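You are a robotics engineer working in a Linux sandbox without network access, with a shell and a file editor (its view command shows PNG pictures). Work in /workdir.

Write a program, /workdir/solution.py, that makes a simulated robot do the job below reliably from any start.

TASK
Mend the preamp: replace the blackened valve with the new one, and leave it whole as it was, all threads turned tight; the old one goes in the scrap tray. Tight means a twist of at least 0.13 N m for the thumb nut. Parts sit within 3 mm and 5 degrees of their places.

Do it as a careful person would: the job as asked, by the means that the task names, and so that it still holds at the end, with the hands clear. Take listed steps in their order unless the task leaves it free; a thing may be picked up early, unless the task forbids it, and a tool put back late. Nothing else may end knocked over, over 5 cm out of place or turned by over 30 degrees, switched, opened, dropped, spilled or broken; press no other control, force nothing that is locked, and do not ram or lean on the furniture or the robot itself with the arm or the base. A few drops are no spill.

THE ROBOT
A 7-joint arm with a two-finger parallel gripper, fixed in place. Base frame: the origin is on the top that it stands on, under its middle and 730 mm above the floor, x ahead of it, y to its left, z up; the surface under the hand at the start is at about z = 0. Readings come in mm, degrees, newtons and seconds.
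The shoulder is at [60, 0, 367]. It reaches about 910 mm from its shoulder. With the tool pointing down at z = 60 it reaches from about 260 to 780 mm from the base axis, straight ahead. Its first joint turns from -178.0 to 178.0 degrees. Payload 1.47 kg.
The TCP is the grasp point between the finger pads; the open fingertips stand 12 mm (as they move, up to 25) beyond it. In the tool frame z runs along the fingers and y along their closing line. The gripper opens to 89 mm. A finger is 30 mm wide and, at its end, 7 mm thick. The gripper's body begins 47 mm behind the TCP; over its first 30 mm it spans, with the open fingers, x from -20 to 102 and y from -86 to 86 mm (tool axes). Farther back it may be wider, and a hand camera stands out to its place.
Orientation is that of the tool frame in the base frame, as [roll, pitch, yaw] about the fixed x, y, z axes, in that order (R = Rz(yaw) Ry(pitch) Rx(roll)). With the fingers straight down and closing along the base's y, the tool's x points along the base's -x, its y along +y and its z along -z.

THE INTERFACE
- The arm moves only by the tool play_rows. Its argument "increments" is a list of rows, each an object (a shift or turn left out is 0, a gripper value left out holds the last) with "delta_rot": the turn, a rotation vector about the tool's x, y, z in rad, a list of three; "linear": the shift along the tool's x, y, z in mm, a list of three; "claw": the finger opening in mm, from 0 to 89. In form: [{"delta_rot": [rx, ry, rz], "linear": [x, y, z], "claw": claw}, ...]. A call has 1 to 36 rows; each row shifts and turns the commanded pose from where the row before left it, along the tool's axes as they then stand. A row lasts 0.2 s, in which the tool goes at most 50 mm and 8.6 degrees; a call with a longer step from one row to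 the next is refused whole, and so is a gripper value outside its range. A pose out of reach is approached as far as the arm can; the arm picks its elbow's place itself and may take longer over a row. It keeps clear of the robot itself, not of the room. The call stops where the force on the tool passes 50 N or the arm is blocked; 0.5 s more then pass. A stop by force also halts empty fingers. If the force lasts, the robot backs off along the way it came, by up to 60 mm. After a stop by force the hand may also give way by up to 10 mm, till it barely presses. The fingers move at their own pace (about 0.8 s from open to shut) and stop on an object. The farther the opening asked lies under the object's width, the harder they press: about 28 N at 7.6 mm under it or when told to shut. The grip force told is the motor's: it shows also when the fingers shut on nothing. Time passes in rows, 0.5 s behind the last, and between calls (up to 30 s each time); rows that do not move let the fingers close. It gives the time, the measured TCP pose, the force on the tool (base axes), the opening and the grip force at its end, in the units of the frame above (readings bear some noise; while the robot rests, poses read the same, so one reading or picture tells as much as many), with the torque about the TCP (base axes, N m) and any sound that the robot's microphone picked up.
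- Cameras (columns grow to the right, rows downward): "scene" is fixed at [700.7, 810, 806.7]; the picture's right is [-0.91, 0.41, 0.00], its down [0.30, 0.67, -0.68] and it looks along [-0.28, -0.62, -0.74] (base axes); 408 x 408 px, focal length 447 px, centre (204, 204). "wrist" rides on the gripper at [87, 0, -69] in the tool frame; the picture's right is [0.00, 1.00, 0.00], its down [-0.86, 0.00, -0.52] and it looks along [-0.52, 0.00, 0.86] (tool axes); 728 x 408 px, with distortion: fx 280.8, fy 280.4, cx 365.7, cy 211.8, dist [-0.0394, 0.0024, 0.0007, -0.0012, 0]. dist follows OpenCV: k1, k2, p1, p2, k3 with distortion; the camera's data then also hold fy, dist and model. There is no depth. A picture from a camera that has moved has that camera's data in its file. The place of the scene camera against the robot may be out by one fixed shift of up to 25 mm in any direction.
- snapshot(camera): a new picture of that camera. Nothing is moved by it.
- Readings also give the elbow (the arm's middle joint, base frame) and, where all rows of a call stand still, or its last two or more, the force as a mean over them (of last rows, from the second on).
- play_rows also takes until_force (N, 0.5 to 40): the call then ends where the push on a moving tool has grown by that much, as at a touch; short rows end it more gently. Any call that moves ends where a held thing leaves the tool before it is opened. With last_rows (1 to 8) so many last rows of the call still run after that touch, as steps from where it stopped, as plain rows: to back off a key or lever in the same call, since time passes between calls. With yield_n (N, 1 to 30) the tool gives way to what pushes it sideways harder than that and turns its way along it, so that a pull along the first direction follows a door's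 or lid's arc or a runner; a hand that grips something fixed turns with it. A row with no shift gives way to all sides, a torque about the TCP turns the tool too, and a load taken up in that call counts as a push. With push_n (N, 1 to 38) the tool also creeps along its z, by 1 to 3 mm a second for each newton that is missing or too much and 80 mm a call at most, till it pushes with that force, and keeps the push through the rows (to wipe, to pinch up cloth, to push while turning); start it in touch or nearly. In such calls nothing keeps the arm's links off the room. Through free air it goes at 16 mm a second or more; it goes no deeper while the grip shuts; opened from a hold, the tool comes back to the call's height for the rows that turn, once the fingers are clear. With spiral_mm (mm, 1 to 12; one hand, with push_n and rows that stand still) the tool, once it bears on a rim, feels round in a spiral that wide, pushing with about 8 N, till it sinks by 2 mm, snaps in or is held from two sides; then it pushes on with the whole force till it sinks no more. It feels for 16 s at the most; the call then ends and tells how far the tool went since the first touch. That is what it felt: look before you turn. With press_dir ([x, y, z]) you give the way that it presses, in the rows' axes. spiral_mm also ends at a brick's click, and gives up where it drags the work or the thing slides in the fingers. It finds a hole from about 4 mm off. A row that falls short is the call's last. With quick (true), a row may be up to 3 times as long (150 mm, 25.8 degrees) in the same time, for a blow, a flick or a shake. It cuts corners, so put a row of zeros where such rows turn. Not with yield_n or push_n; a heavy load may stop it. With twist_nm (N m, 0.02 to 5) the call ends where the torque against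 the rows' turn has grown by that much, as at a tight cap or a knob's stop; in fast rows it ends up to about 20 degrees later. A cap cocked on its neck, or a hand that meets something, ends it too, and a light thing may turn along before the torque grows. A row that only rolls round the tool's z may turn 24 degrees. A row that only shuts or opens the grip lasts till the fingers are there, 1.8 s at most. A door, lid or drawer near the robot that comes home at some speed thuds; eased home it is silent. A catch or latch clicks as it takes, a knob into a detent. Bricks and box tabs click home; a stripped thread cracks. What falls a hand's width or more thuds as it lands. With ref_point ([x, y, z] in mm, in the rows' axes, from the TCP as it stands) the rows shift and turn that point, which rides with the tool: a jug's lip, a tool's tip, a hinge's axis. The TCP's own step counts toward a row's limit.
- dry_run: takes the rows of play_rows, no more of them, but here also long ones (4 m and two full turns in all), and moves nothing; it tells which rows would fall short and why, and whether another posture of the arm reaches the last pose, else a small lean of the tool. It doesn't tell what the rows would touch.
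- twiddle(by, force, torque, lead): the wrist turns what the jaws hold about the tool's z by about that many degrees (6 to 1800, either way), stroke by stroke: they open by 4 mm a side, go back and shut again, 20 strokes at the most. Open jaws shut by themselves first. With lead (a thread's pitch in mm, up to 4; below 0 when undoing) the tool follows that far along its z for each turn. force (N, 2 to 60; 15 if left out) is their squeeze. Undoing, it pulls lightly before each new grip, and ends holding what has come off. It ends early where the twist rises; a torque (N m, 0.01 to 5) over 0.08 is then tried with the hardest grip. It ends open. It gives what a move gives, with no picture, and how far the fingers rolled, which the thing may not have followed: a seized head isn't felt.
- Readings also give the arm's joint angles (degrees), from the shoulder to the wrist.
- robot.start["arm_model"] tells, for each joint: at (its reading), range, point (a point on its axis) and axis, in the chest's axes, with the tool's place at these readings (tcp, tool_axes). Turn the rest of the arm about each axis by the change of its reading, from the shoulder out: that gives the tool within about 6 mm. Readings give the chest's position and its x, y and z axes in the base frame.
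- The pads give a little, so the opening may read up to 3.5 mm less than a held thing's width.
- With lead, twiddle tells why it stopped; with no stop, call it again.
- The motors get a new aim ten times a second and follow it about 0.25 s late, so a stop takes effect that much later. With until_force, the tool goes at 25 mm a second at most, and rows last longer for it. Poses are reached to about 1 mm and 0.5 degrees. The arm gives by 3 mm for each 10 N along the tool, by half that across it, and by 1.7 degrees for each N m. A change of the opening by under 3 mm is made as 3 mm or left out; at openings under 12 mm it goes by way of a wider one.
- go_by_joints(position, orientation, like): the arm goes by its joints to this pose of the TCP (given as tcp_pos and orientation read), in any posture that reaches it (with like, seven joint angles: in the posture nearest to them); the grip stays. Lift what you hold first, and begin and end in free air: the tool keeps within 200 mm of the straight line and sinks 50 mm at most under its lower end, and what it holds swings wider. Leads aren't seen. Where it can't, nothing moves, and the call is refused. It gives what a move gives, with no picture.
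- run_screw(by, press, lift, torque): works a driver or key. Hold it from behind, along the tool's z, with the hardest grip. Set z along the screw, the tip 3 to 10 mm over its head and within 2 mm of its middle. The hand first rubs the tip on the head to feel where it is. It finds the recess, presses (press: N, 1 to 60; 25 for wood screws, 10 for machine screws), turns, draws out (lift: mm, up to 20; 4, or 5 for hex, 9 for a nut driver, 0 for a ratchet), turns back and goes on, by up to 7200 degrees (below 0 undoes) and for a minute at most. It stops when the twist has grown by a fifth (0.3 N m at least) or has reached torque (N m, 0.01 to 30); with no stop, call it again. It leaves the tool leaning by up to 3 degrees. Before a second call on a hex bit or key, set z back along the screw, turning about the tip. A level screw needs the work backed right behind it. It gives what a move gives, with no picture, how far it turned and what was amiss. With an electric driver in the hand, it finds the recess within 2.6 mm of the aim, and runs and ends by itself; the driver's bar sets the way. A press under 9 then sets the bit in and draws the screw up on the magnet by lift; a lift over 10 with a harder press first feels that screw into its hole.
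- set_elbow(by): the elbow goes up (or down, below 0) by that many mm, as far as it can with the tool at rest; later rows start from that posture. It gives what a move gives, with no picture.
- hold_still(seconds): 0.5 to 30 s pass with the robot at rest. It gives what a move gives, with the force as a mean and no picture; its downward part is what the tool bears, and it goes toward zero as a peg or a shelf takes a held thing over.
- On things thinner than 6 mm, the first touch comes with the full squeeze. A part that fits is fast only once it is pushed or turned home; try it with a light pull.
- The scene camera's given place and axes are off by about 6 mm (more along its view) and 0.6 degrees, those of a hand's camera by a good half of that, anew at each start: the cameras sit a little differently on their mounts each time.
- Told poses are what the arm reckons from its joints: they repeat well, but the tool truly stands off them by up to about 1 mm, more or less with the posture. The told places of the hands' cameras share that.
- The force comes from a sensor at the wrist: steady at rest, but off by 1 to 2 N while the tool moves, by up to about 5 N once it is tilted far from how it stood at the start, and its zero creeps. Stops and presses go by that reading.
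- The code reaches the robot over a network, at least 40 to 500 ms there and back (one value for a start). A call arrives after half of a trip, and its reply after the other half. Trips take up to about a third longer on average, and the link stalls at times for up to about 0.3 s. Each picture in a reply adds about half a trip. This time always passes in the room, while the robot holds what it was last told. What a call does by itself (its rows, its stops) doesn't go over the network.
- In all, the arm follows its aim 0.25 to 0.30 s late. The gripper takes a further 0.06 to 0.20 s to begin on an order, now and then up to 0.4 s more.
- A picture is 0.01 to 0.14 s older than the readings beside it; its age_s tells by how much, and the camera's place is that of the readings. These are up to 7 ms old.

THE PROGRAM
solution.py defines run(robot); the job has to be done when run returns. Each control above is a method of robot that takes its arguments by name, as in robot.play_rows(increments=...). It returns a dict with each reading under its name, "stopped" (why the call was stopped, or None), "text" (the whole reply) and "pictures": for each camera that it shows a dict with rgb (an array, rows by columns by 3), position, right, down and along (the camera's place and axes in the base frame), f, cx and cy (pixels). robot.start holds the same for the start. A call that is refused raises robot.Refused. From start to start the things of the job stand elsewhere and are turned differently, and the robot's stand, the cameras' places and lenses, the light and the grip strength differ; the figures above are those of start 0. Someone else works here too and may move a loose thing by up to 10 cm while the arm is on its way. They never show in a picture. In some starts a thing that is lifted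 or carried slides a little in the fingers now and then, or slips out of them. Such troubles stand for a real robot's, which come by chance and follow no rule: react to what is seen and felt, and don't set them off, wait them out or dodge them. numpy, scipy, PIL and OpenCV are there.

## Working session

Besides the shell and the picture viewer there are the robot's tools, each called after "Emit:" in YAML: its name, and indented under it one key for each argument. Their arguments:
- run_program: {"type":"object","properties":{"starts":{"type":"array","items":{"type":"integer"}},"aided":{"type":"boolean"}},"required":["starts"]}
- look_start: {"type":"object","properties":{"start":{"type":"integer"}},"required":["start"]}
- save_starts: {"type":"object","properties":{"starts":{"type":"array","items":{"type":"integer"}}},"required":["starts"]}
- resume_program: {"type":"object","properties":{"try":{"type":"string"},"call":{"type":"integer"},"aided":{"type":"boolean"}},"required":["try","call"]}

Start 0 reads:
t: 0.0
tcp_pos: [237.7, 416.9, 331.9]
orientation: [-180.0, 0.0, -180.0]
wrist_force: [0.0, 0.0, 0.0]
moment: [0.0, 0.0, 0.0]
finger_gap: 88.7
grasp_force: 0.1
joint angles: [59.0, -3.2, 7.8, 119.7, 0.5, 63.5, -113.4]
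elbow: [72.0, 34.2, 662.0]
chest position: [-0.0, -0.0, 367.1]
chest axes: [[1.0, 0.0004, 0.0], [-0.0004, 1.0, 0.0], [0.0, 0.0, 1.0]]
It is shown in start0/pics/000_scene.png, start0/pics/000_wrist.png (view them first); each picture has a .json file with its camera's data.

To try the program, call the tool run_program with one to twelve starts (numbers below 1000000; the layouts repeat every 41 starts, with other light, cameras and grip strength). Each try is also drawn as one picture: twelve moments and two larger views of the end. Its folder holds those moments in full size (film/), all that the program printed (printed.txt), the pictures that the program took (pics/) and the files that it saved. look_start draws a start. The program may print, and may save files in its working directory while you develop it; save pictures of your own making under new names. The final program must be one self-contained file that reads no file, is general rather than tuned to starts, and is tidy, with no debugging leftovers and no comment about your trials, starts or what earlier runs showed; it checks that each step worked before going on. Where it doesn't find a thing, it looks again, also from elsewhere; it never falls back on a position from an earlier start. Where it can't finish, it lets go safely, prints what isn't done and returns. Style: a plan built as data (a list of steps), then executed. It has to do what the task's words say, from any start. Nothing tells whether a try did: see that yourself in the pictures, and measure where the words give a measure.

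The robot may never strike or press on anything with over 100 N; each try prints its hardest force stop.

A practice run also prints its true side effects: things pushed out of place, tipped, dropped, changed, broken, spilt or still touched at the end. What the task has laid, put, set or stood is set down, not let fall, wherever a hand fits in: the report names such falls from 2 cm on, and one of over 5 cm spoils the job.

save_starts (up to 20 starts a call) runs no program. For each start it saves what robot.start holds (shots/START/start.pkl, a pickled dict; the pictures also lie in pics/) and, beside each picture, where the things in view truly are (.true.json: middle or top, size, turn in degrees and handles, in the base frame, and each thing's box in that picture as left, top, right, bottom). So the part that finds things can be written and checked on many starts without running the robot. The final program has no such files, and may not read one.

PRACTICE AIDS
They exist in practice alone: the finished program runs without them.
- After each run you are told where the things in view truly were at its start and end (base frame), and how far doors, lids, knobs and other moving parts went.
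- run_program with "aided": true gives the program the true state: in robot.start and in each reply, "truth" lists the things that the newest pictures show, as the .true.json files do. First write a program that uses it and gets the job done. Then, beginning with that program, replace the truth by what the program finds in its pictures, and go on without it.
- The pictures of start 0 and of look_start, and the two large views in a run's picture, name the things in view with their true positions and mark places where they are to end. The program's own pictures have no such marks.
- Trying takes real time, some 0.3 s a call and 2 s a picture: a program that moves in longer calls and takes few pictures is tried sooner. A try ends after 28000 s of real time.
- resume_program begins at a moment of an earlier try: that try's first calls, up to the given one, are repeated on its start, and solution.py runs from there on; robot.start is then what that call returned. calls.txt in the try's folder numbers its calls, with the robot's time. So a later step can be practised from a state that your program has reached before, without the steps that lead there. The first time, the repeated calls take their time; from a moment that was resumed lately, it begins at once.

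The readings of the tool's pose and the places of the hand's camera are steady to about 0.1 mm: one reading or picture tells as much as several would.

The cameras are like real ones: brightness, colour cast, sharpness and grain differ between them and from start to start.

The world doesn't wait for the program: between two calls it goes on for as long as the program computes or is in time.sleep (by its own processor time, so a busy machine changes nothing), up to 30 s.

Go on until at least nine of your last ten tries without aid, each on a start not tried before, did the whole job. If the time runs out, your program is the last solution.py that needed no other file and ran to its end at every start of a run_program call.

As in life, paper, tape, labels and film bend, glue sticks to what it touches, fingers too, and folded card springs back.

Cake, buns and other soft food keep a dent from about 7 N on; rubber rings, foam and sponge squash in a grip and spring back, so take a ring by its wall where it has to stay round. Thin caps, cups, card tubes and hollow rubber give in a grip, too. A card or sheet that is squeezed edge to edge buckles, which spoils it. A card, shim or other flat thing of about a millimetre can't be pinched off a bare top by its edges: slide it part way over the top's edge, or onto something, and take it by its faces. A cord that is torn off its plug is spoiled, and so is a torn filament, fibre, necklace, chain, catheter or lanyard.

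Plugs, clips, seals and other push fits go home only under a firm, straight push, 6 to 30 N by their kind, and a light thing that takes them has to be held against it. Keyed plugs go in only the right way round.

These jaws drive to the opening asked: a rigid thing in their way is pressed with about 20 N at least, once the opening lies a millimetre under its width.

```bash
cd /workdir; ls -laR . | head -50; cat start0/pics/*.json; nproc; python3 -V
```

```text
.:
total 16
drwxr-xr-x  4 agent agent 4096 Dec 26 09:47 .
drwxr-xr-x 22 root  root  4096 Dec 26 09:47 ..
drwxr-xr-x  2 agent agent 4096 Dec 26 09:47 pics
drwxr-xr-x  3 agent agent 4096 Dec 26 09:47 start0

./pics:
total 8
drwxr-xr-x 2 agent agent 4096 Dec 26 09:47 .
drwxr-xr-x 4 agent agent 4096 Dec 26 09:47 ..

./start0:
total 12
drwxr-xr-x 3 agent agent 4096 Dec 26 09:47 .
drwxr-xr-x 4 agent agent 4096 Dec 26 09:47 ..
drwxr-xr-x 2 agent agent 4096 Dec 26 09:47 pics

./start0/pics:
total 716
drwxr-xr-x 2 agent agent   4096 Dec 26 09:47 .
drwxr-xr-x 3 agent agent   4096 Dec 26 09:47 ..
-rw-r--r-- 1 agent agent    194 Jan  1  1970 000_scene.json
-rw-r--r-- 1 agent agent 285597 Jan  1  1970 000_scene.png
-rw-r--r-- 1 agent agent    271 Jan  1  1970 000_wrist.json
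-rw-r--r-- 1 agent agent 427797 Jan  1  1970 000_wrist.png
{"position": [700.7, 810.0, 806.7], "right": [-0.9113, 0.4117, 0.0], "down": [0.3034, 0.6717, -0.6758], "along": [-0.2782, -0.6159, -0.737], "f": 447.3, "cx": 204.0, "cy": 204.0, "age_s": 0.062}{"position": [149.6, 417.3, 401.5], "right": [-0.0004, 1.0, -0.0016], "down": [0.8566, 0.0011, 0.516], "along": [0.516, -0.0012, -0.8566], "f": 280.8, "cx": 365.7, "cy": 211.8, "fy": 280.4, "dist": [-0.0394, 0.0024, 0.0007, -0.0012, 0], "model": "radial", "age_s": 0.019}2
Python 3.13.15
```

View /workdir/start0/pics/000_scene.png

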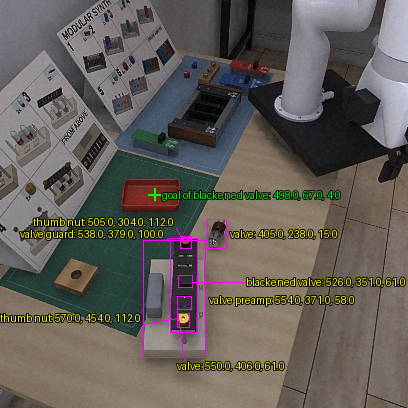

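View /workdir/start0/pics/000_wrist.png

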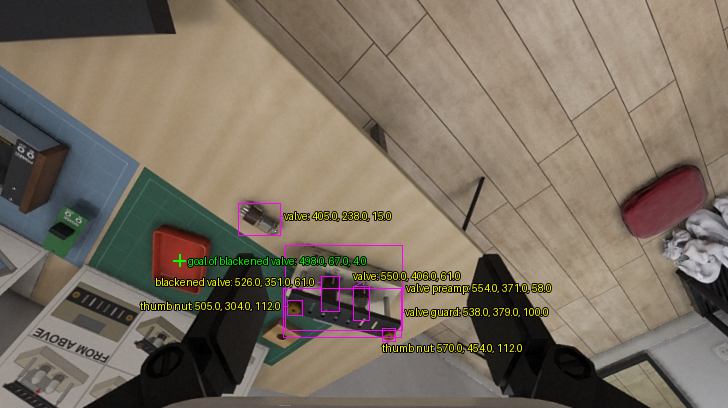

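Emit:
save_starts:
  starts: [0,1,2,3,4,5,6,7,8,9,10,11,12,13,14,15,16,17,18,19]

```text
shots/0: start.pkl, pics/000_scene.true.json, pics/000_wrist.true.json
shots/1: start.pkl, pics/000_scene.true.json, pics/000_wrist.true.json
shots/2: start.pkl, pics/000_scene.true.json, pics/000_wrist.true.json
shots/3: start.pkl, pics/000_scene.true.json, pics/000_wrist.true.json
shots/4: start.pkl, pics/000_scene.true.json, pics/000_wrist.true.json
shots/5: start.pkl, pics/000_scene.true.json, pics/000_wrist.true.json
shots/6: start.pkl, pics/000_scene.true.json, pics/000_wrist.true.json
shots/7: start.pkl, pics/000_scene.true.json, pics/000_wrist.true.json
shots/8: start.pkl, pics/000_scene.true.json, pics/000_wrist.true.json
shots/9: start.pkl, pics/000_scene.true.json, pics/000_wrist.true.json
shots/10: start.pkl, pics/000_scene.true.json, pics/000_wrist.true.json
shots/11: start.pkl, pics/000_scene.true.json, pics/000_wrist.true.json
shots/12: start.pkl, pics/000_scene.true.json, pics/000_wrist.true.json
shots/13: start.pkl, pics/000_scene.true.json, pics/000_wrist.true.json
shots/14: start.pkl, pics/000_scene.true.json, pics/000_wrist.true.json
shots/15: start.pkl, pics/000_scene.true.json, pics/000_wrist.true.json
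shots/16: start.pkl, pics/000_scene.true.json, pics/000_wrist.true.json
shots/17: start.pkl, pics/000_scene.true.json, pics/000_wrist.true.json
shots/18: start.pkl, pics/000_scene.true.json, pics/000_wrist.true.json
shots/19: start.pkl, pics/000_scene.true.json, pics/000_wrist.true.json
```

Emit:
look_start:
  start: 1

```text
t: 0.0
tcp_pos: [461.5, -37.3, 312.6]
orientation: [-180.0, 0.0, -179.9]
wrist_force: [0.0, 0.0, 0.0]
moment: [0.0, 0.0, 0.0]
finger_gap: 88.8
grasp_force: 0.1
joint angles: [82.6, 61.5, -111.7, 126.9, 54.8, 88.6, 130.5]
elbow: [140.0, 240.1, 523.9]
chest position: [-0.1, -0.1, 367.0]
chest axes: [[1.0, 0.0004, 0.0], [-0.0004, 1.0, 0.0], [0.0, 0.0, 1.0]]
pictures: runs/002_start1/pics/000_scene.png, runs/002_start1/pics/000_wrist.png
```

```bash
cd /workdir; cat shots/0/pics/000_scene.true.json; echo; cat shots/0/pics/000_wrist.true.json; echo; ls -R shots/0 runs; python3 -c "
import pickle
d=pickle.load(open('shots/0/start.pkl','rb'))
for k,v in d.items():
    if k=='pictures':
        for c,p in v.items(): print(c,{a:(b if a!='rgb' else b.shape) for a,b in p.items()})
    else: print(k,repr(v))
"; pip list 2>/dev/null
```

```text
{"time_s": 0.0, "things": [{"name": "valve preamp", "centre": [554.0, 371.0, 58.0], "size": [196.0, 110.0, 115.0], "yaw": -114.0, "tilt": 0, "foot_top_z": [0.0, 115.0], "box": [143, 240, 205, 357]}, {"name": "valve guard", "centre": [538.0, 379.0, 100.0], "size": [192.0, 44.0, 10.0], "yaw": -114.0, "tilt": 0, "foot_top_z": [95.0, 106.0], "box": [170, 238, 197, 332]}, {"name": "valve", "centre": [550.0, 406.0, 61.0], "size": [30.0, 30.0, 74.0], "yaw": -114.0, "tilt": 0, "foot_top_z": [24.0, 98.0], "box": [177, 296, 191, 309]}, {"name": "valve", "centre": [405.0, 238.0, 15.0], "size": [30.0, 30.0, 74.0], "yaw": 122.0,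 "tilt": 92, "foot_top_z": [-4.0, 33.0], "box": [207, 219, 226, 248]}, {"name": "thumb nut", "centre": [570.0, 454.0, 112.0], "size": [20.0, 19.0, 13.0], "yaw": -114.0, "tilt": 0, "foot_top_z": [105.0, 118.0], "box": [177, 313, 189, 327]}, {"name": "thumb nut", "centre": [505.0, 304.0, 112.0], "size": [20.0, 19.0, 13.0], "yaw": -114.0, "tilt": 0, "foot_top_z": [105.0, 118.0], "box": [180, 236, 191, 248]}, {"name": "blackened valve", "centre": [526.0, 351.0, 61.0], "size": [30.0, 30.0, 74.0], "yaw": -114.0, "tilt": 0, "foot_top_z": [24.0, 98.0], "box": [178, 275, 192, 287]}, {"name": "scrap tray", "top": [498.0, 67.0, 4.0], "size": [84.0, 129.0], "yaw": 67.0}]}
{"time_s": 0.0, "things": [{"name": "valve preamp", "centre": [554.0, 371.0, 58.0], "size": [196.0, 110.0, 115.0], "yaw": -114.0, "tilt": 0, "foot_top_z": [0.0, 115.0], "box": [285, 245, 402, 330]}, {"name": "valve guard", "centre": [538.0, 379.0, 100.0], "size": [192.0, 44.0, 10.0], "yaw": -114.0, "tilt": 0, "foot_top_z": [95.0, 106.0], "box": [283, 288, 401, 337]}, {"name": "valve", "centre": [550.0, 406.0, 61.0], "size": [30.0, 30.0, 74.0], "yaw": -114.0, "tilt": 0, "foot_top_z": [24.0, 98.0], "box": [353, 286, 369, 320]}, {"name": "valve", "centre": [405.0, 238.0, 15.0], "size": [30.0, 30.0, 74.0], "yaw": 122.0, "tilt": 92, "foot_top_z": [-4.0, 33.0], "box": [238, 203, 280, 235]}, {"name": "thumb nut", "centre": [570.0, 454.0, 112.0], "size": [20.0, 19.0, 13.0], "yaw": -114.0, "tilt": 0, "foot_top_z": [105.0, 118.0], "box": [382, 328, 395, 341]}, {"name": "thumb nut", "centre": [505.0, 304.0, 112.0], "size": [20.0, 19.0, 13.0], "yaw": -114.0, "tilt": 0, "foot_top_z": [105.0, 118.0], "box": [287, 300, 302, 315]}, {"name": "blackened valve", "centre": [526.0, 351.0, 61.0], "size": [30.0, 30.0, 74.0], "yaw": -114.0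, "tilt": 0, "foot_top_z": [24.0, 98.0], "box": [321, 276, 339, 311]}, {"name": "scrap tray", "top": [498.0, 67.0, 4.0], "size": [84.0, 129.0], "yaw": 67.0}]}
runs:
002_start1

runs/002_start1:
pics

runs/002_start1/pics:
000_scene.json
000_scene.png
000_wrist.json
000_wrist.png

shots/0:
pics
start.pkl

shots/0/pics:
000_scene.json
000_scene.png
000_scene.true.json
000_wrist.json
000_wrist.png
000_wrist.true.json
stopped None
text 't: 0.0\ntcp_pos: [237.7, 416.9, 331.9]\norientation: [-180.0, 0.0, -180.0]\nwrist_force: [0.0, 0.0, 0.0]\nmoment: [0.0, 0.0, 0.0]\nfinger_gap: 88.7\ngrasp_force: 0.1\njoint angles: [59.0, -3.2, 7.8, 119.7, 0.5, 63.5, -113.4]\nelbow: [72.0, 34.2, 662.0]\nchest position: [-0.0, -0.0, 367.1]\nchest axes: [[1.0, 0.0004, 0.0], [-0.0004, 1.0, 0.0], [0.0, 0.0, 1.0]]'
t 0.0
tcp_pos [237.7, 416.9, 331.9]
orientation [-180.0, 0.0, -180.0]
wrist_force [0.0, 0.0, 0.0]
moment [0.0, 0.0, 0.0]
finger_gap 88.7
grasp_force 0.1
joint angles [59.0, -3.2, 7.8, 119.7, 0.5, 63.5, -113.4]
elbow [72.0, 34.2, 662.0]
chest position [-0.0, -0.0, 367.1]
chest axes [[1.0, 0.0004, 0.0], [-0.0004, 1.0, 0.0], [0.0, 0.0, 1.0]]
scene {'position': array([700.7, 810. , 806.7]), 'right': array([-0.9113,  0.4117,  0.    ]), 'down': array([ 0.3034,  0.6717, -0.6758]), 'along': array([-0.2782, -0.6159, -0.737 ]), 'f': 447.3, 'cx': 204.0, 'cy': 204.0, 'age_s': 0.062, 'rgb': (408, 408, 3)}
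wrist {'position': array([149.6, 417.3, 401.5]), 'right': array([-4.0e-04,  1.0e+00, -1.6e-03]), 'down': array([0.8566, 0.0011, 0.516 ]), 'along': array([ 0.516 , -0.0012, -0.8566]), 'f': 280.8, 'cx': 365.7, 'cy': 211.8, 'fy': 280.4, 'dist': array([-0.0394,  0.0024,  0.0007, -0.0012,  0.    ]), 'model': 'radial', 'age_s': 0.019, 'rgb': (408, 728, 3)}
arm_model {'at': [58.98, -3.18, 7.77, 119.7, 0.46, 63.48, -113.44], 'range': [[-175.0, 175.0], [-116.0, 118.0], [-175.0, 175.0], [-3.0, 181.0], [-175.0, 175.0], [-95.0, 178.0], [-175.0, 175.0]], 'point': [[60.0, 0.0, 0.0], [60.0, 0.0, 0.0], [51.6, -13.9, 292.6], [72.3, 34.3, 295.5], [207.6, 347.3, 211.7], [207.6, 347.3, 211.7], [237.8, 417.0, 114.6]], 'axis': [[0.0, 0.0, 1.0], [-0.857, 0.5154, 0.0], [-0.0286, -0.0475, 0.9985], [-0.9187, 0.3949, -0.0075], [0.3563, 0.8205, -0.447], [-0.9173, 0.3982, -0.0003], [0.0, -0.0007, -1.0]], 'slides': [False, False, False, False, False, False, False], 'tcp': [237.8, 416.9, -35.2], 'tool_axes': [[-1.0, 0.0004, 0.0], [0.0004, 1.0, -0.0006], [0.0, -0.0007, -1.0]]}
```

Emit:
save_starts:
  starts: [20,21,22,23,24,25,26,27,28,29,30,31,32,33,34,35,36,37,38,39]

```text
shots/20: start.pkl, pics/000_scene.true.json, pics/000_wrist.true.json
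shots/21: start.pkl, pics/000_scene.true.json, pics/000_wrist.true.json
shots/22: start.pkl, pics/000_scene.true.json, pics/000_wrist.true.json
shots/23: start.pkl, pics/000_scene.true.json, pics/000_wrist.true.json
shots/24: start.pkl, pics/000_scene.true.json, pics/000_wrist.true.json
shots/25: start.pkl, pics/000_scene.true.json, pics/000_wrist.true.json
shots/26: start.pkl, pics/000_scene.true.json, pics/000_wrist.true.json
shots/27: start.pkl, pics/000_scene.true.json, pics/000_wrist.true.json
shots/28: start.pkl, pics/000_scene.true.json, pics/000_wrist.true.json
shots/29: start.pkl, pics/000_scene.true.json, pics/000_wrist.true.json
shots/30: start.pkl, pics/000_scene.true.json, pics/000_wrist.true.json
shots/31: start.pkl, pics/000_scene.true.json, pics/000_wrist.true.json
shots/32: start.pkl, pics/000_scene.true.json, pics/000_wrist.true.json
shots/33: start.pkl, pics/000_scene.true.json, pics/000_wrist.true.json
shots/34: start.pkl, pics/000_scene.true.json, pics/000_wrist.true.json
shots/35: start.pkl, pics/000_scene.true.json, pics/000_wrist.true.json
shots/36: start.pkl, pics/000_scene.true.json, pics/000_wrist.true.json
shots/37: start.pkl, pics/000_scene.true.json, pics/000_wrist.true.json
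shots/38: start.pkl, pics/000_scene.true.json, pics/000_wrist.true.json
shots/39: start.pkl, pics/000_scene.true.json, pics/000_wrist.true.json
```

View /workdir/runs/002_start1/pics/000_scene.png

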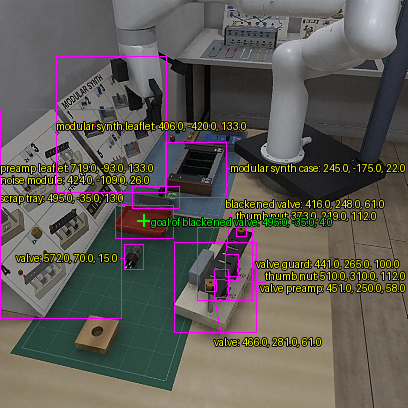

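View /workdir/runs/002_start1/pics/000_wrist.png

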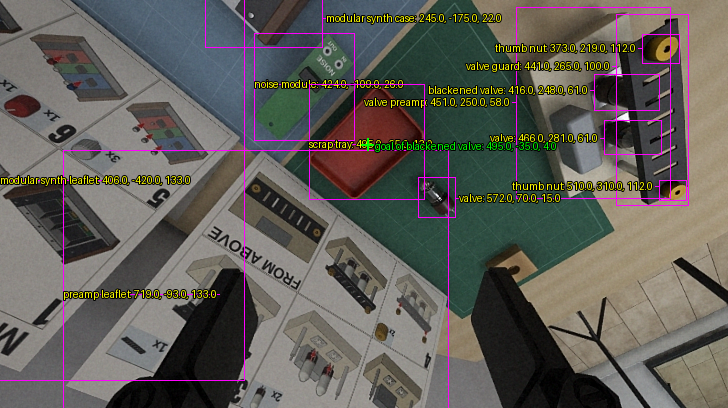

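```bash
cd /workdir; mkdir -p dev; cat > dev/mont.py <<'E'
import pickle,numpy as np,cv2,json
from PIL import Image
S=[pickle.load(open(f'shots/{i}/start.pkl','rb')) for i in range(40)]
for k in range(0,40,12):
    ims=[]
    for i in range(k,k+12):
        if i<40:
            im=S[i]['pictures']['scene']['rgb'].copy(); cv2.putText(im,str(i),(5,25),0,0.8,(255,255,0),2)
        else: im=np.zeros((408,408,3),np.uint8)
        ims.append(im)
    Image.fromarray(np.vstack([np.hstack(ims[r*4:r*4+4]) for r in range(3)])).save(f'dev/m{k}.png')
for i in range(40):
    T={}
    out=[]
    seen=set()
    for c in('scene','wrist'):
        for t in json.load(open(f'shots/{i}/pics/000_{c}.true.json'))['things']:
            key=(t['name'],tuple(t.get('centre',t.get('top'))))
            if key in seen: continue
            seen.add(key); out.append(t)
    s=f"{i} tcp{S[i]['tcp_pos']} cam{S[i]['pictures']['scene']['position']}\n   "
    for t in out:
        if t['name'] in('thumb nut','valve guard'):continue
        s+=f" {t['name']}:{[int(x) for x in t.get('centre',t.get('top'))]}y{t['yaw']:.0f}"
    print(s)
E
python3 dev/mont.py
```

```text
0 tcp[237.7, 416.9, 331.9] cam[700.7 810.  806.7]
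    valve preamp:[554, 371, 58]y-114 valve:[550, 406, 61]y-114 valve:[405, 238, 15]y122 blackened valve:[526, 351, 61]y-114 scrap tray:[498, 67, 4]y67
1 tcp[461.5, -37.3, 312.6] cam[769.2 709.  687.2]
    valve preamp:[451, 250, 58]y-146 valve:[466, 281, 61]y-146 valve:[572, 70, 15]y-62 blackened valve:[416, 248, 61]y-146 scrap tray:[495, -35, 4]y-135 noise module:[424, -109, 26]y-138 scrap tray:[495, -35, 13]y-135 preamp leaflet:[719, -93, 133]y-134 modular synth case:[245, -175, 22]y-135 modular synth leaflet:[406, -420, 133]y-135
2 tcp[452.3, 284.5, 309.2] cam[ 633.9 1009.5 1041.5]
    valve preamp:[518, 317, 58]y-142 valve:[531, 350, 61]y-142 valve:[601, 225, 15]y-133 blackened valve:[483, 313, 61]y-142 scrap tray:[530, 71, 4]y-135 scrap tray:[530, 71, 13]y-135 noise module:[460, -3, 26]y-138 valve block:[751, 331, 10]y-135
3 tcp[267.6, 415.7, 326.9] cam[541.6 453.3 965.7]
    valve preamp:[521, 310, 58]y-123 valve:[523, 345, 61]y-123 valve:[662, 189, 15]y52 blackened valve:[490, 295, 61]y-123 scrap tray:[566, 36, 4]y-135
4 tcp[462.0, -204.8, 307.9] cam[585.7 710.8 893.2]
    valve preamp:[637, 146, 58]y-136 valve:[646, 180, 61]y-136 valve:[785, 377, 15]y101 blackened valve:[603, 139, 61]y-136 scrap tray:[430, 122, 4]y41 modular synth leaflet:[406, -349, 133]y-135 noise module:[424, -38, 26]y-138 modular synth case:[245, -104, 22]y-135 preamp leaflet:[734, -7, 133]y-134 scrap tray:[430, 122, 13]y41
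5 tcp[435.2, 256.3, 332.7] cam[537.8 899.4 769.6]
    valve preamp:[612, 388, 58]y-111 valve:[605, 423, 61]y-111 valve:[750, 200, 15]y-69 blackened valve:[584, 367, 61]y-111 scrap tray:[632, 142, 4]y33 scrap tray:[632, 142, 13]y33 noise module:[530, -3, 26]y-138
6 tcp[176.2, 332.5, 363.6] cam[-284.8  838.9  733.3]
    valve preamp:[178, 598, 58]y-96 valve:[163, 630, 61]y-96 valve:[294, 655, 15]y-91 blackened valve:[157, 570, 61]y-96 scrap tray:[220, 339, 4]y131 scrap tray:[220, 339, 13]y131
7 tcp[449.3, -110.7, 369.4] cam[552.3 843.2 582.3]
    valve preamp:[364, 92, 58]y-115 valve:[361, 127, 61]y-115 valve:[508, 270, 15]y103 blackened valve:[335, 72, 61]y-115 scrap tray:[495, -35, 4]y-135 noise module:[424, -109, 26]y-138 scrap tray:[495, -35, 13]y-135 preamp leaflet:[720, -82, 133]y-135 modular synth case:[245, -175, 22]y-135 modular synth leaflet:[406, -420, 133]y-135
8 tcp[135.7, 420.5, 362.5] cam[639.4 964.3 650.6]
    valve preamp:[535, 299, 58]y-143 valve:[548, 332, 61]y-143 valve:[669, 251, 15]y26 blackened valve:[500, 295, 61]y-143 scrap tray:[566, 36, 4]y-135
9 tcp[475.2, 100.3, 316.5] cam[655.8 788.2 808.4]
    valve preamp:[604, 361, 58]y-90 valve:[586, 391, 61]y-90 valve:[388, 231, 15]y149 blackened valve:[586, 331, 61]y-90 scrap tray:[467, 86, 4]y30 scrap tray:[467, 86, 13]y30 noise module:[460, -73, 26]y-138 preamp leaflet:[763, -2, 133]y-131 modular synth case:[281, -139, 22]y-135 valve block:[751, 261, 10]y-135
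10 tcp[171.9, 328.8, 303.1] cam[-239.8  981.7  758.7]
    valve preamp:[129, 612, 58]y-82 valve:[107, 639, 61]y-82 valve:[282, 747, 15]y-141 blackened valve:[115, 579, 61]y-82 scrap tray:[206, 401, 4]y-45 scrap tray:[206, 401, 13]y-45 noise module:[377, 223, 26]y-93 modular synth case:[297, 50, 22]y-90 preamp leaflet:[530, 484, 133]y-93
11 tcp[375.8, 11.6, 382.6] cam[ 683.2 1404.7  379.3]
    valve preamp:[495, 325, 58]y-136 valve:[504, 359, 61]y-136 valve:[620, 264, 15]y-55 blackened valve:[461, 317, 61]y-136 scrap tray:[586, 104, 4]y-91 modular synth case:[316, -104, 22]y-135 noise module:[495, -38, 26]y-138 scrap tray:[586, 104, 13]y-91
12 tcp[84.2, 400.8, 331.6] cam[792.5 863.3 736.4]
    valve preamp:[559, 398, 58]y171 valve:[592, 411, 61]y171 valve:[705, 211, 15]y91 blackened valve:[533, 421, 61]y171 scrap tray:[517, 161, 4]y-135
13 tcp[201.9, -419.0, 357.9] cam[895.  129.5 728.9]
    valve preamp:[569, -268, 58]y120 valve:[599, -285, 61]y120 valve:[659, -99, 15]y-93 blackened valve:[569, -233, 61]y120 scrap tray:[375, -325, 4]y180 modular synth leaflet:[40, -534, 133]y180 noise module:[273, -327, 26]y177 modular synth case:[100, -247, 22]y180 scrap tray:[375, -325, 13]y180 preamp leaflet:[542, -514, 133]y-179
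14 tcp[435.3, 4.6, 303.8] cam[-188.    81.2 1085.7]
    valve preamp:[548, 287, 58]y-56 valve:[516, 302, 61]y-56 valve:[710, 412, 15]y77 blackened valve:[549, 252, 61]y-56 scrap tray:[566, 36, 4]y-135 noise module:[495, -38, 26]y-138 scrap tray:[566, 36, 13]y-135 modular synth case:[316, -104, 22]y-135 modular synth leaflet:[477, -349, 133]y-135 preamp leaflet:[795, -22, 133]y-136
15 tcp[496.2, 23.3, 313.2] cam[672.8 936.6 708.9]
    valve preamp:[524, 371, 58]y-155 valve:[543, 401, 61]y-155 valve:[649, 501, 15]y130 blackened valve:[489, 375, 61]y-155 scrap tray:[690, 252, 4]y-137 noise module:[530, 68, 26]y-138 modular synth case:[351, 2, 22]y-135 modular synth leaflet:[512, -243, 133]y-135 scrap tray:[690, 252, 13]y-137 preamp leaflet:[855, 130, 133]y-131
16 tcp[496.8, -195.7, 279.5] cam[ 477.8  895.  1152.3]
    valve preamp:[648, 140, 58]y-148 valve:[665, 171, 61]y-148 valve:[446, 259, 15]y53 blackened valve:[614, 140, 61]y-148 scrap tray:[607, 375, 4]y3 modular synth leaflet:[476, -349, 133]y-135 noise module:[495, -38, 26]y-138 modular synth case:[316, -104, 22]y-135 screw block:[210, -316, 8]y-135 preamp leaflet:[808, -1, 133]y-133
17 tcp[232.5, 336.1, 349.4] cam[633.8 863.8 612.6]
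    valve preamp:[482, 256, 58]y-134 valve:[490, 290, 61]y-134 valve:[664, 153, 15]y73 blackened valve:[449, 247, 61]y-134 scrap tray:[495, 36, 4]y-135
18 tcp[460.9, -44.0, 334.8] cam[814.4 735.6 879.4]
    valve preamp:[513, 396, 58]y-88 valve:[494, 425, 61]y-88 valve:[854, 259, 15]y-153 blackened valve:[496, 365, 61]y-88 scrap tray:[720, 212, 4]y-39 noise module:[530, -3, 26]y-138 modular synth case:[351, -68, 22]y-135 modular synth leaflet:[512, -314, 133]y-135
19 tcp[302.0, 254.2, 302.6] cam[-112.3   57.1  678.6]
    valve preamp:[391, 214, 58]y-111 valve:[385, 249, 61]y-111 valve:[642, 349, 15]y127 blackened valve:[364, 193, 61]y-111 scrap tray:[529, 123, 4]y-48 scrap tray:[529, 123, 13]y-48 noise module:[424, -38, 26]y-138
20 tcp[453.2, 96.3, 338.4] cam[497.1 380.1 995.9]
    valve preamp:[550, 286, 58]y-107 valve:[542, 320, 61]y-107 valve:[638, 464, 15]y-116 blackened valve:[524, 262, 61]y-107 scrap tray:[636, 106, 4]y-135 noise module:[566, 33, 26]y-138 modular synth case:[387, -33, 22]y-135 scrap tray:[636, 106, 13]y-135
21 tcp[130.0, 512.0, 326.3] cam[-241.8 1443.6  741.1]
    valve preamp:[148, 610, 58]y-47 valve:[115, 619, 61]y-47 valve:[362, 343, 15]y-5 blackened valve:[155, 575, 61]y-47 scrap tray:[211, 391, 4]y-15 scrap tray:[211, 391, 13]y-15 valve block:[347, 665, 10]y-90 preamp leaflet:[506, 502, 133]y-87
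22 tcp[446.3, 122.1, 306.9] cam[-452.6  412.9  789.7]
    valve preamp:[511, 333, 58]y-118 valve:[509, 368, 61]y-118 valve:[724, 422, 15]y34 blackened valve:[481, 314, 61]y-118 scrap tray:[530, 71, 4]y-135 noise module:[460, -3, 26]y-138 scrap tray:[530, 71, 13]y-135 modular synth case:[281, -68, 22]y-135 preamp leaflet:[765, 34, 133]y-137
23 tcp[323.6, 331.8, 367.5] cam[705.8 789.2 636.4]
    valve preamp:[642, 199, 58]y-137 valve:[652, 233, 61]y-137 valve:[592, 309, 15]y109 blackened valve:[607, 192, 61]y-137 scrap tray:[566, 36, 4]y-135
24 tcp[217.0, 289.4, 347.2] cam[787.3 815.5 797.9]
    valve preamp:[605, 379, 58]y-92 valve:[589, 410, 61]y-92 valve:[687, 121, 15]y-16 blackened valve:[586, 350, 61]y-92 scrap tray:[477, 100, 4]y76
25 tcp[193.1, 399.7, 287.6] cam[ 531.6 1061.4  604.3]
    valve preamp:[428, 418, 58]y-145 valve:[442, 449, 61]y-145 valve:[752, 270, 15]y-89 blackened valve:[393, 415, 61]y-145 scrap tray:[326, 142, 4]y-159 scrap tray:[326, 142, 13]y-159
26 tcp[292.9, 251.2, 299.9] cam[311.8 585.5 944.4]
    valve preamp:[437, 270, 58]y-120 valve:[437, 305, 61]y-120 valve:[625, 414, 15]y-9 blackened valve:[407, 253, 61]y-120 scrap tray:[561, 149, 4]y-36 noise module:[354, -38, 26]y-138 scrap tray:[561, 149, 13]y-36
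27 tcp[443.5, -132.7, 364.3] cam[533.2 581.5 780.4]
    valve preamp:[551, 155, 58]y-157 valve:[571, 183, 61]y-157 valve:[398, 299, 15]y-160 blackened valve:[516, 160, 61]y-157 scrap tray:[460, 0, 4]y-135 noise module:[389, -73, 26]y-138 preamp leaflet:[674, -51, 133]y-136 scrap tray:[460, 0, 13]y-135 modular synth leaflet:[370, -384, 133]y-135 modular synth case:[210, -139, 22]y-135
28 tcp[449.1, 113.0, 300.4] cam[ 767.7 1226.3  962.4]
    valve preamp:[464, 401, 58]y-157 valve:[485, 430, 61]y-157 valve:[824, 314, 15]y-169 blackened valve:[429, 406, 61]y-157 scrap tray:[639, 164, 4]y120 noise module:[424, -38, 26]y-138 scrap tray:[639, 164, 13]y120 preamp leaflet:[735, -14, 133]y-135 modular synth case:[245, -104, 22]y-135 valve block:[715, 296, 10]y-135
29 tcp[462.9, -7.4, 316.4] cam[603.7 924.7 704.5]
    valve preamp:[557, 337, 58]y-125 valve:[560, 372, 61]y-125 valve:[760, 306, 15]y-169 blackened valve:[525, 323, 61]y-125 scrap tray:[601, 142, 4]y-135 noise module:[530, 68, 26]y-138 modular synth case:[351, 2, 22]y-135 modular synth leaflet:[512, -243, 133]y-135 scrap tray:[601, 142, 13]y-135 screw block:[245, -210, 8]y-135
30 tcp[456.0, 78.6, 314.0] cam[718.9 770.  794.4]
    valve preamp:[421, 170, 58]y-155 valve:[440, 199, 61]y-155 valve:[845, 188, 15]y92 blackened valve:[386, 174, 61]y-155 scrap tray:[635, 128, 4]y121 noise module:[424, -109, 26]y-138 scrap tray:[635, 128, 13]y121 preamp leaflet:[706, -98, 133]y-136 valve block:[716, 225, 10]y-135 modular synth case:[245, -175, 22]y-135
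31 tcp[453.2, -182.2, 342.7] cam[1054.4  216.5 1121.3]
    valve preamp:[600, -137, 58]y163 valve:[634, -128, 61]y163 valve:[600, -300, 15]y-92 blackened valve:[576, -111, 61]y163 scrap tray:[375, -325, 4]y180 scrap tray:[375, -325, 13]y180 noise module:[273, -327, 26]y177 preamp leaflet:[494, -525, 133]y180 valve block:[715, -297, 10]y180
32 tcp[308.9, 292.2, 286.4] cam[1001.9 1529.3 1113.6]
    valve preamp:[580, 415, 58]y-98 valve:[566, 447, 61]y-98 valve:[680, 229, 15]y-74 blackened valve:[558, 388, 61]y-98 scrap tray:[543, 163, 4]y-2 scrap tray:[543, 163, 13]y-2 noise module:[495, 33, 26]y-138 modular synth case:[316, -33, 22]y-135
33 tcp[290.1, 266.0, 280.4] cam[741.5 725.6 748.1]
    valve preamp:[652, 194, 58]y176 valve:[683, 210, 61]y176 valve:[688, 384, 15]y26 blackened valve:[623, 214, 61]y176 scrap tray:[566, 36, 4]y-135
34 tcp[474.1, 221.4, 360.9] cam[ 508.8 1349.8  887. ]
    valve preamp:[421, 409, 58]y-128 valve:[425, 443, 61]y-128 valve:[806, 288, 15]y59 blackened valve:[389, 396, 61]y-128 scrap tray:[412, 91, 4]y149 scrap tray:[412, 91, 13]y149 preamp leaflet:[665, 3, 133]y-136 valve block:[645, 296, 10]y-135 noise module:[354, -38, 26]y-138
35 tcp[-84.4, 498.2, 299.7] cam[-163.9 1124.4  657. ]
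    valve preamp:[49, 596, 58]y-98 valve:[35, 628, 61]y-98 valve:[212, 618, 15]y99 blackened valve:[26, 569, 61]y-98 scrap tray:[239, 379, 4]y179
36 tcp[459.0, 59.6, 350.4] cam[-85.  258.8 663.3]
    valve preamp:[586, 369, 58]y149 valve:[621, 370, 61]y149 valve:[784, 297, 14]y-141 blackened valve:[569, 400, 61]y149 scrap tray:[566, 106, 4]y-135 noise module:[495, 33, 26]y-138 scrap tray:[566, 106, 13]y-135 modular synth case:[316, -33, 22]y-135 preamp leaflet:[791, 55, 133]y-138 modular synth leaflet:[476, -278, 133]y-135
37 tcp[140.5, 397.9, 301.7] cam[534.4 772.  864.9]
    valve preamp:[496, 287, 58]y-161 valve:[518, 314, 61]y-161 valve:[686, 218, 15]y108 blackened valve:[462, 294, 61]y-161 scrap tray:[601, 71, 4]y-135
38 tcp[432.8, -11.9, 357.9] cam[524.1 822.  704.9]
    valve preamp:[542, 338, 58]y158 valve:[577, 344, 61]y158 valve:[490, 72, 15]y-179 blackened valve:[521, 366, 61]y158 scrap tray:[675, 124, 4]y-105 noise module:[460, -73, 26]y-138 modular synth case:[281, -139, 22]y-135 preamp leaflet:[771, -49, 133]y-135 scrap tray:[675, 124, 13]y-105
39 tcp[426.8, 321.6, 341.5] cam[897.7 952.3 571.5]
    valve preamp:[638, 357, 58]y-91 valve:[620, 388, 61]y-91 valve:[793, 279, 15]y-100 blackened valve:[619, 328, 61]y-91 scrap tray:[636, 106, 4]y-135 scrap tray:[636, 106, 13]y-135
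```

View /workdir/dev/m0.png

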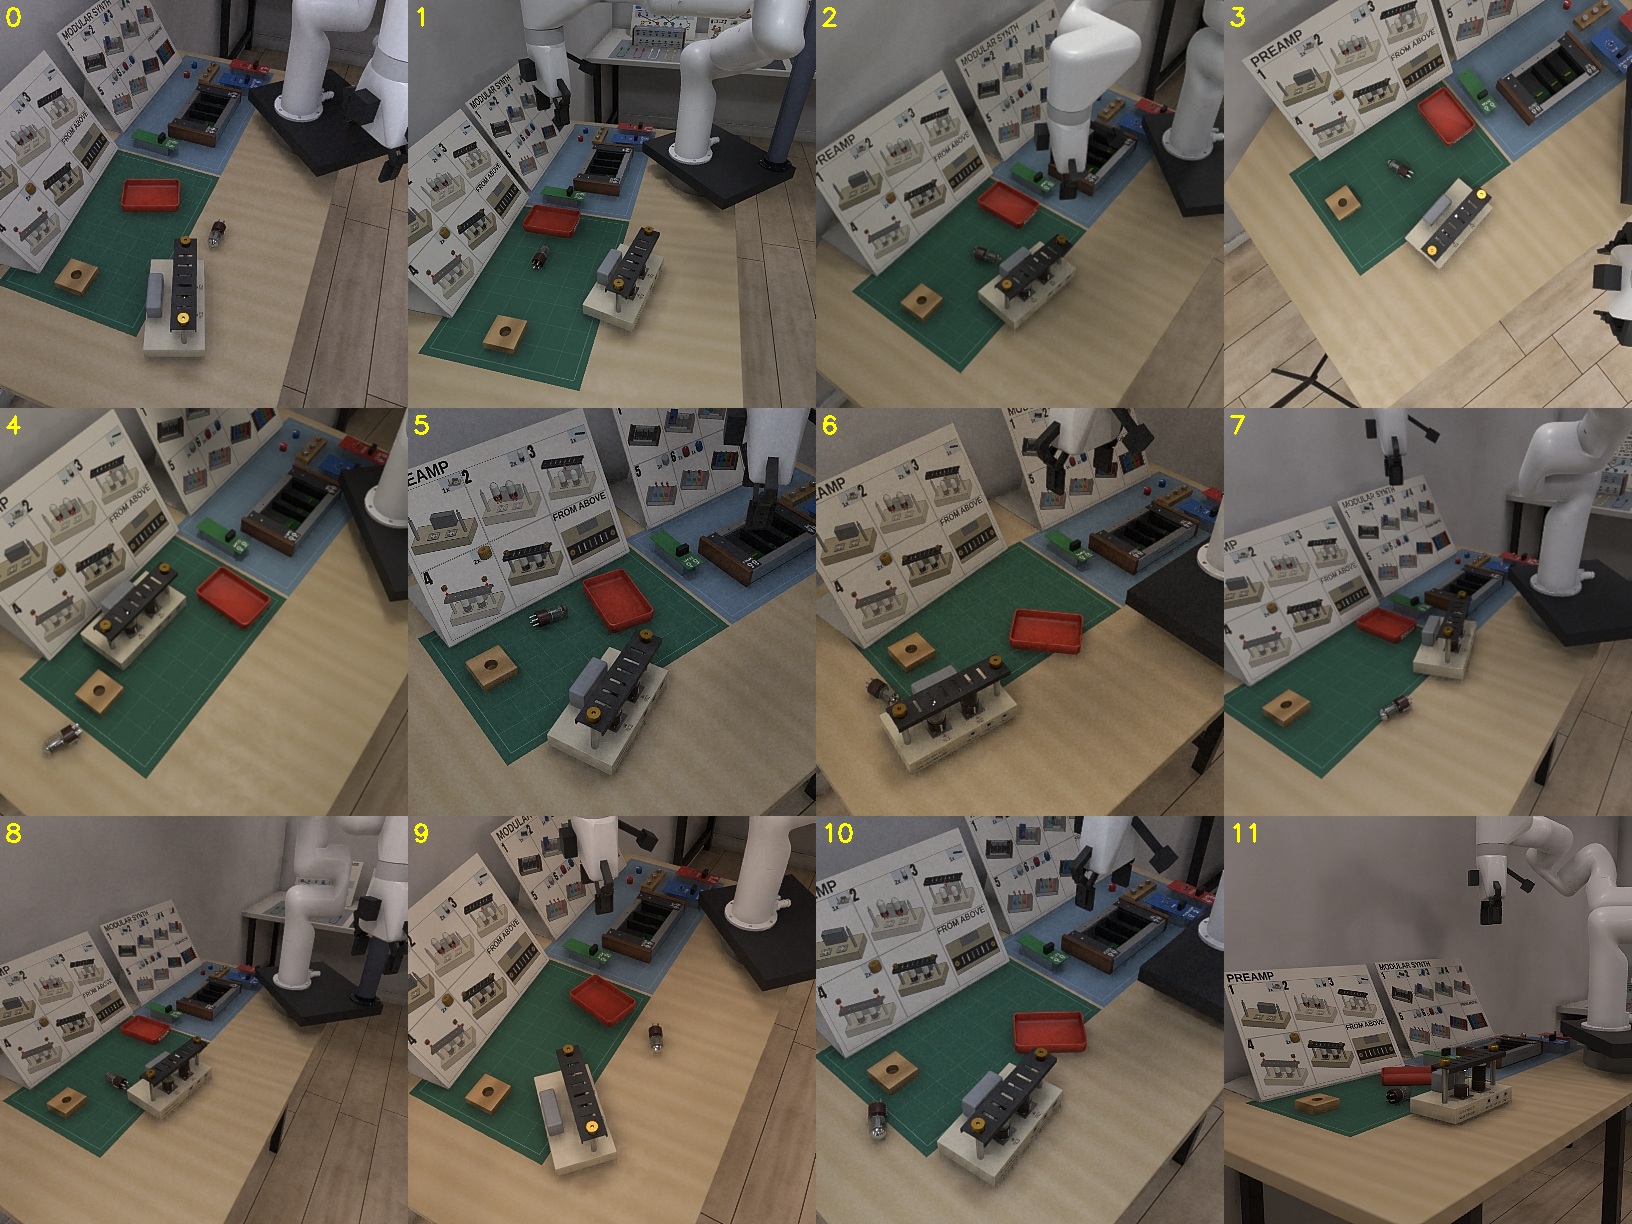

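View /workdir/dev/m12.png

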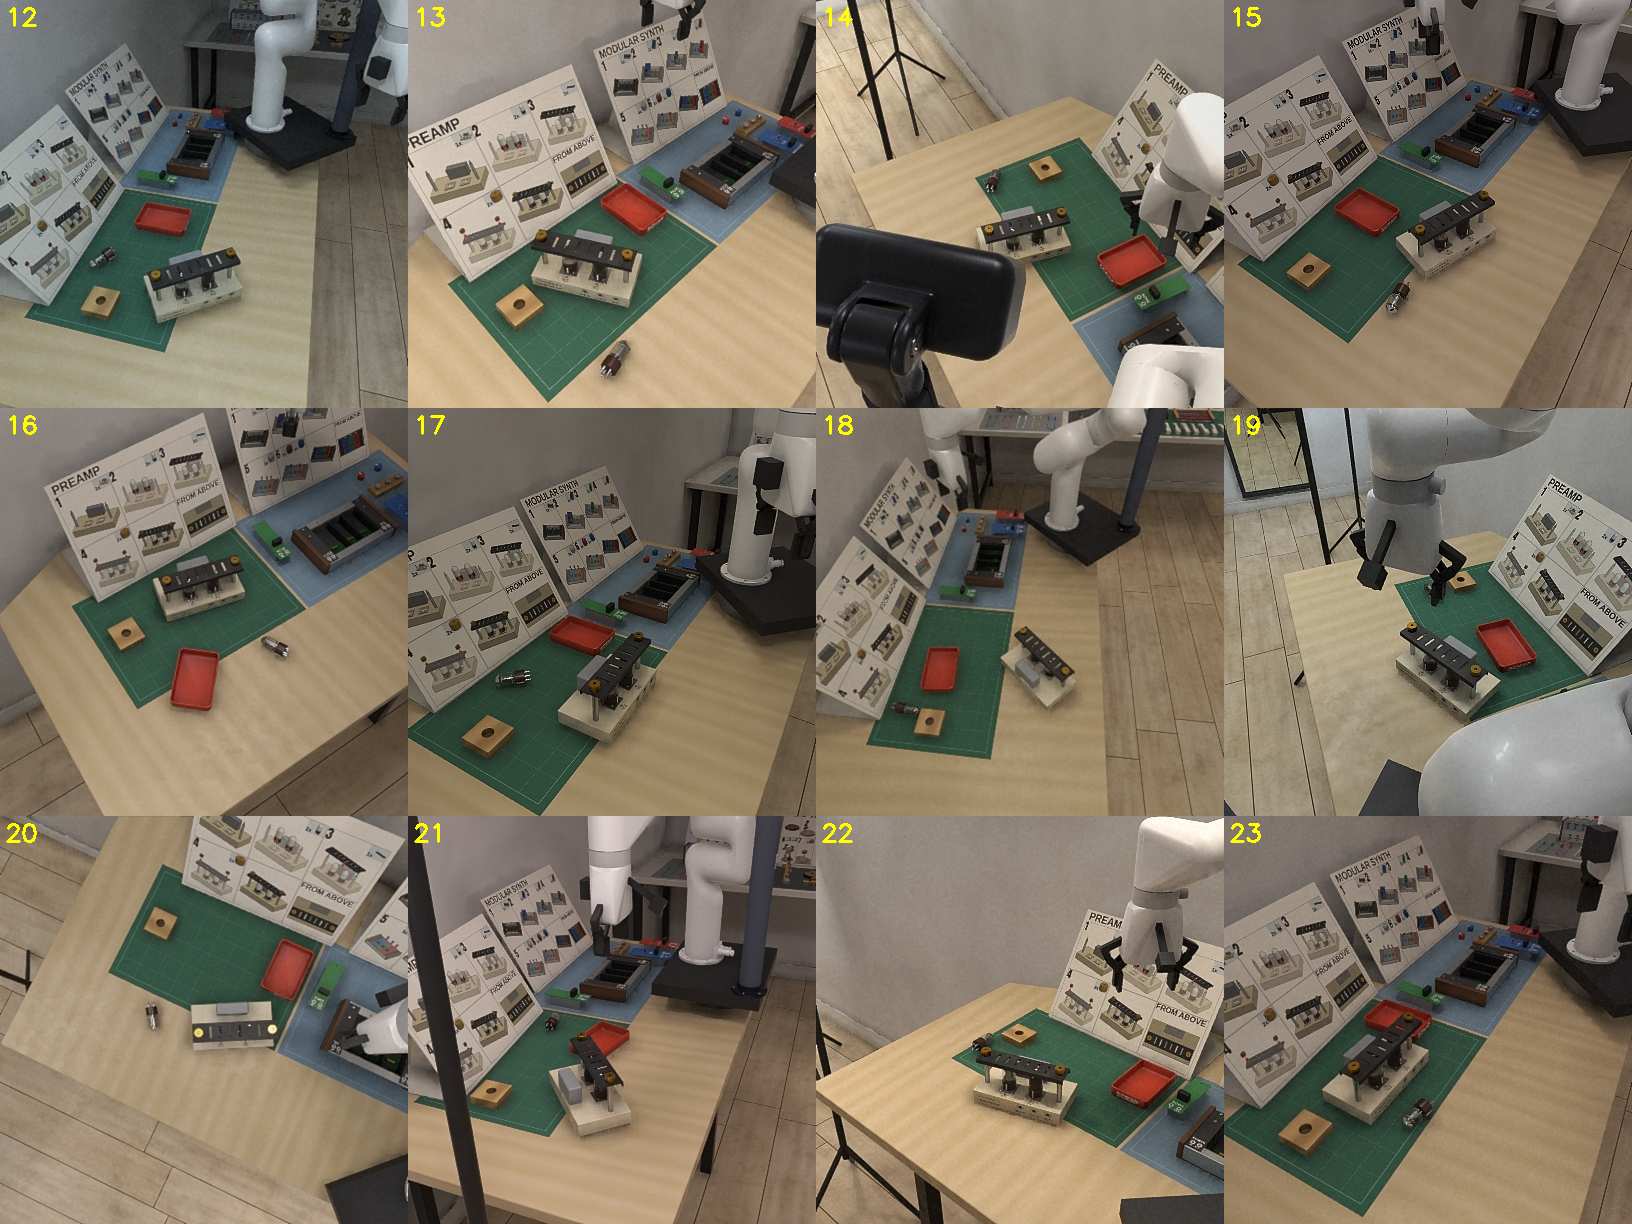

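View /workdir/dev/m24.png

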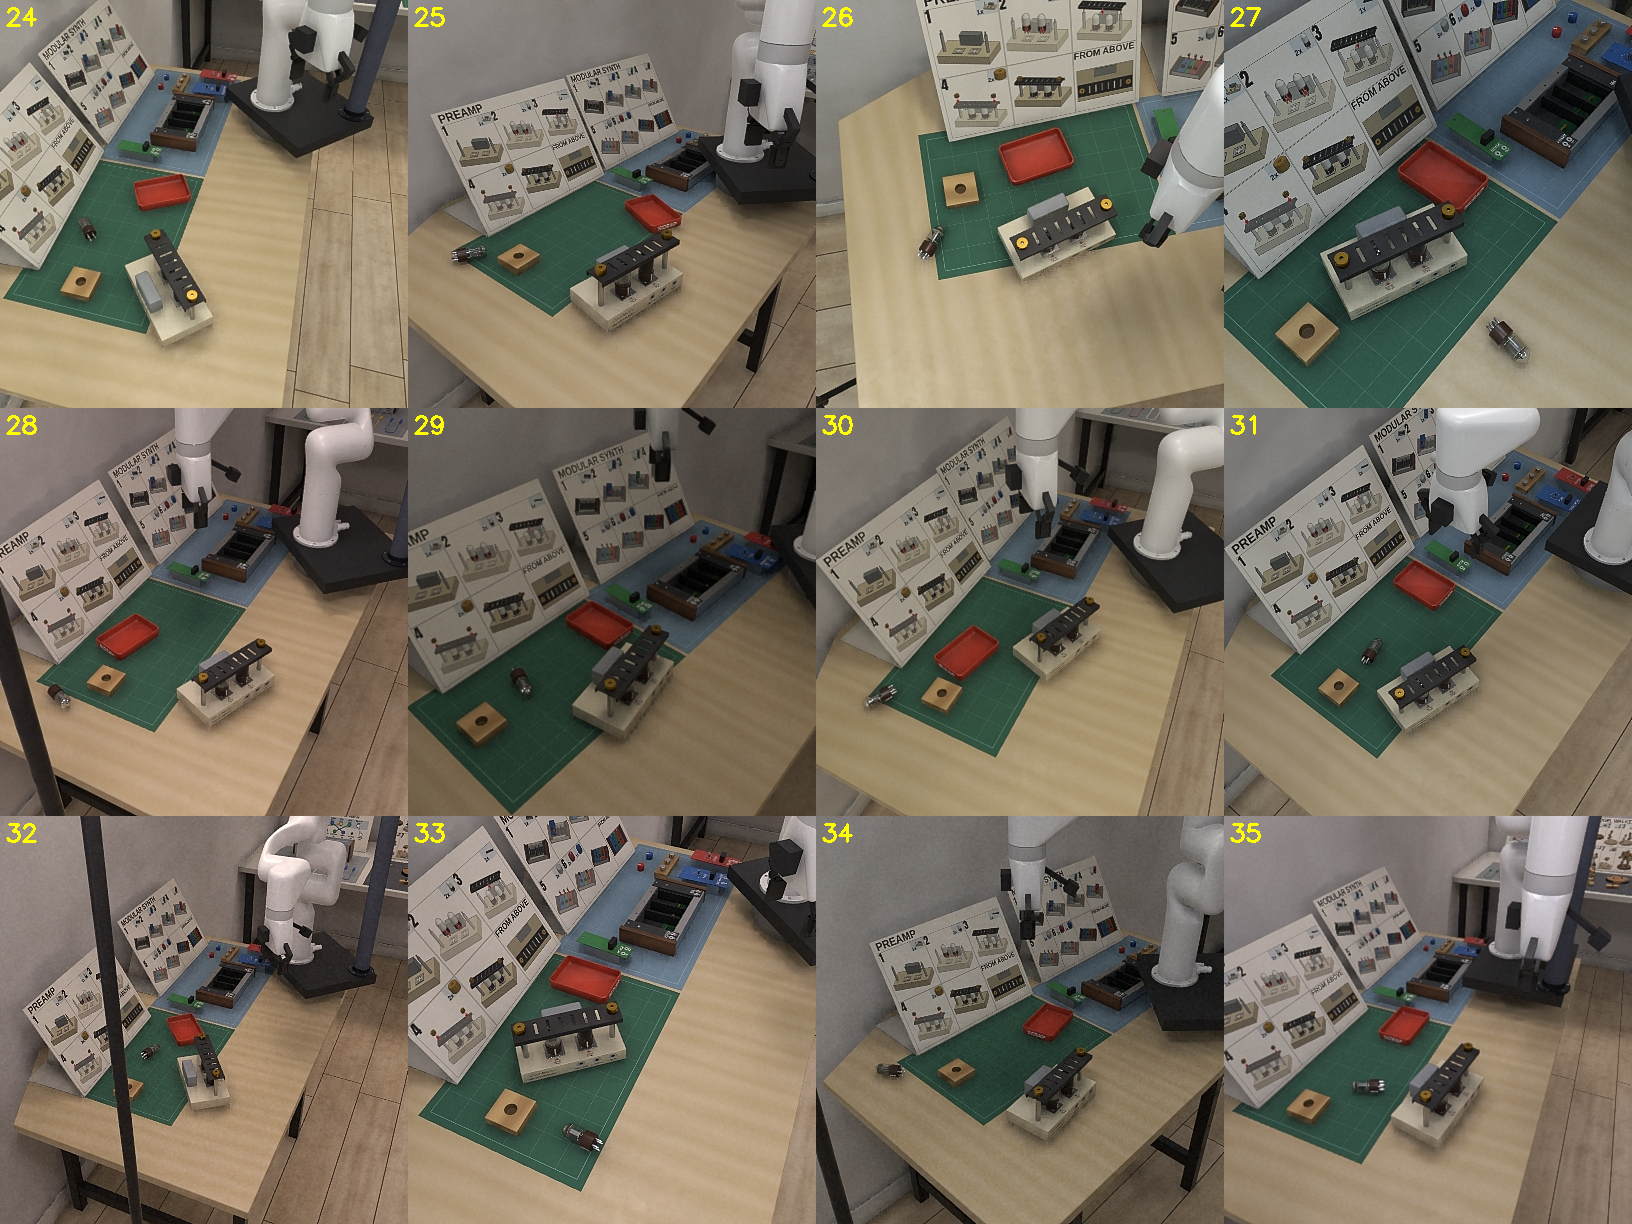

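Emit:
save_starts:
  starts: [40]

```text
shots/40: start.pkl, pics/000_scene.true.json, pics/000_wrist.true.json
```

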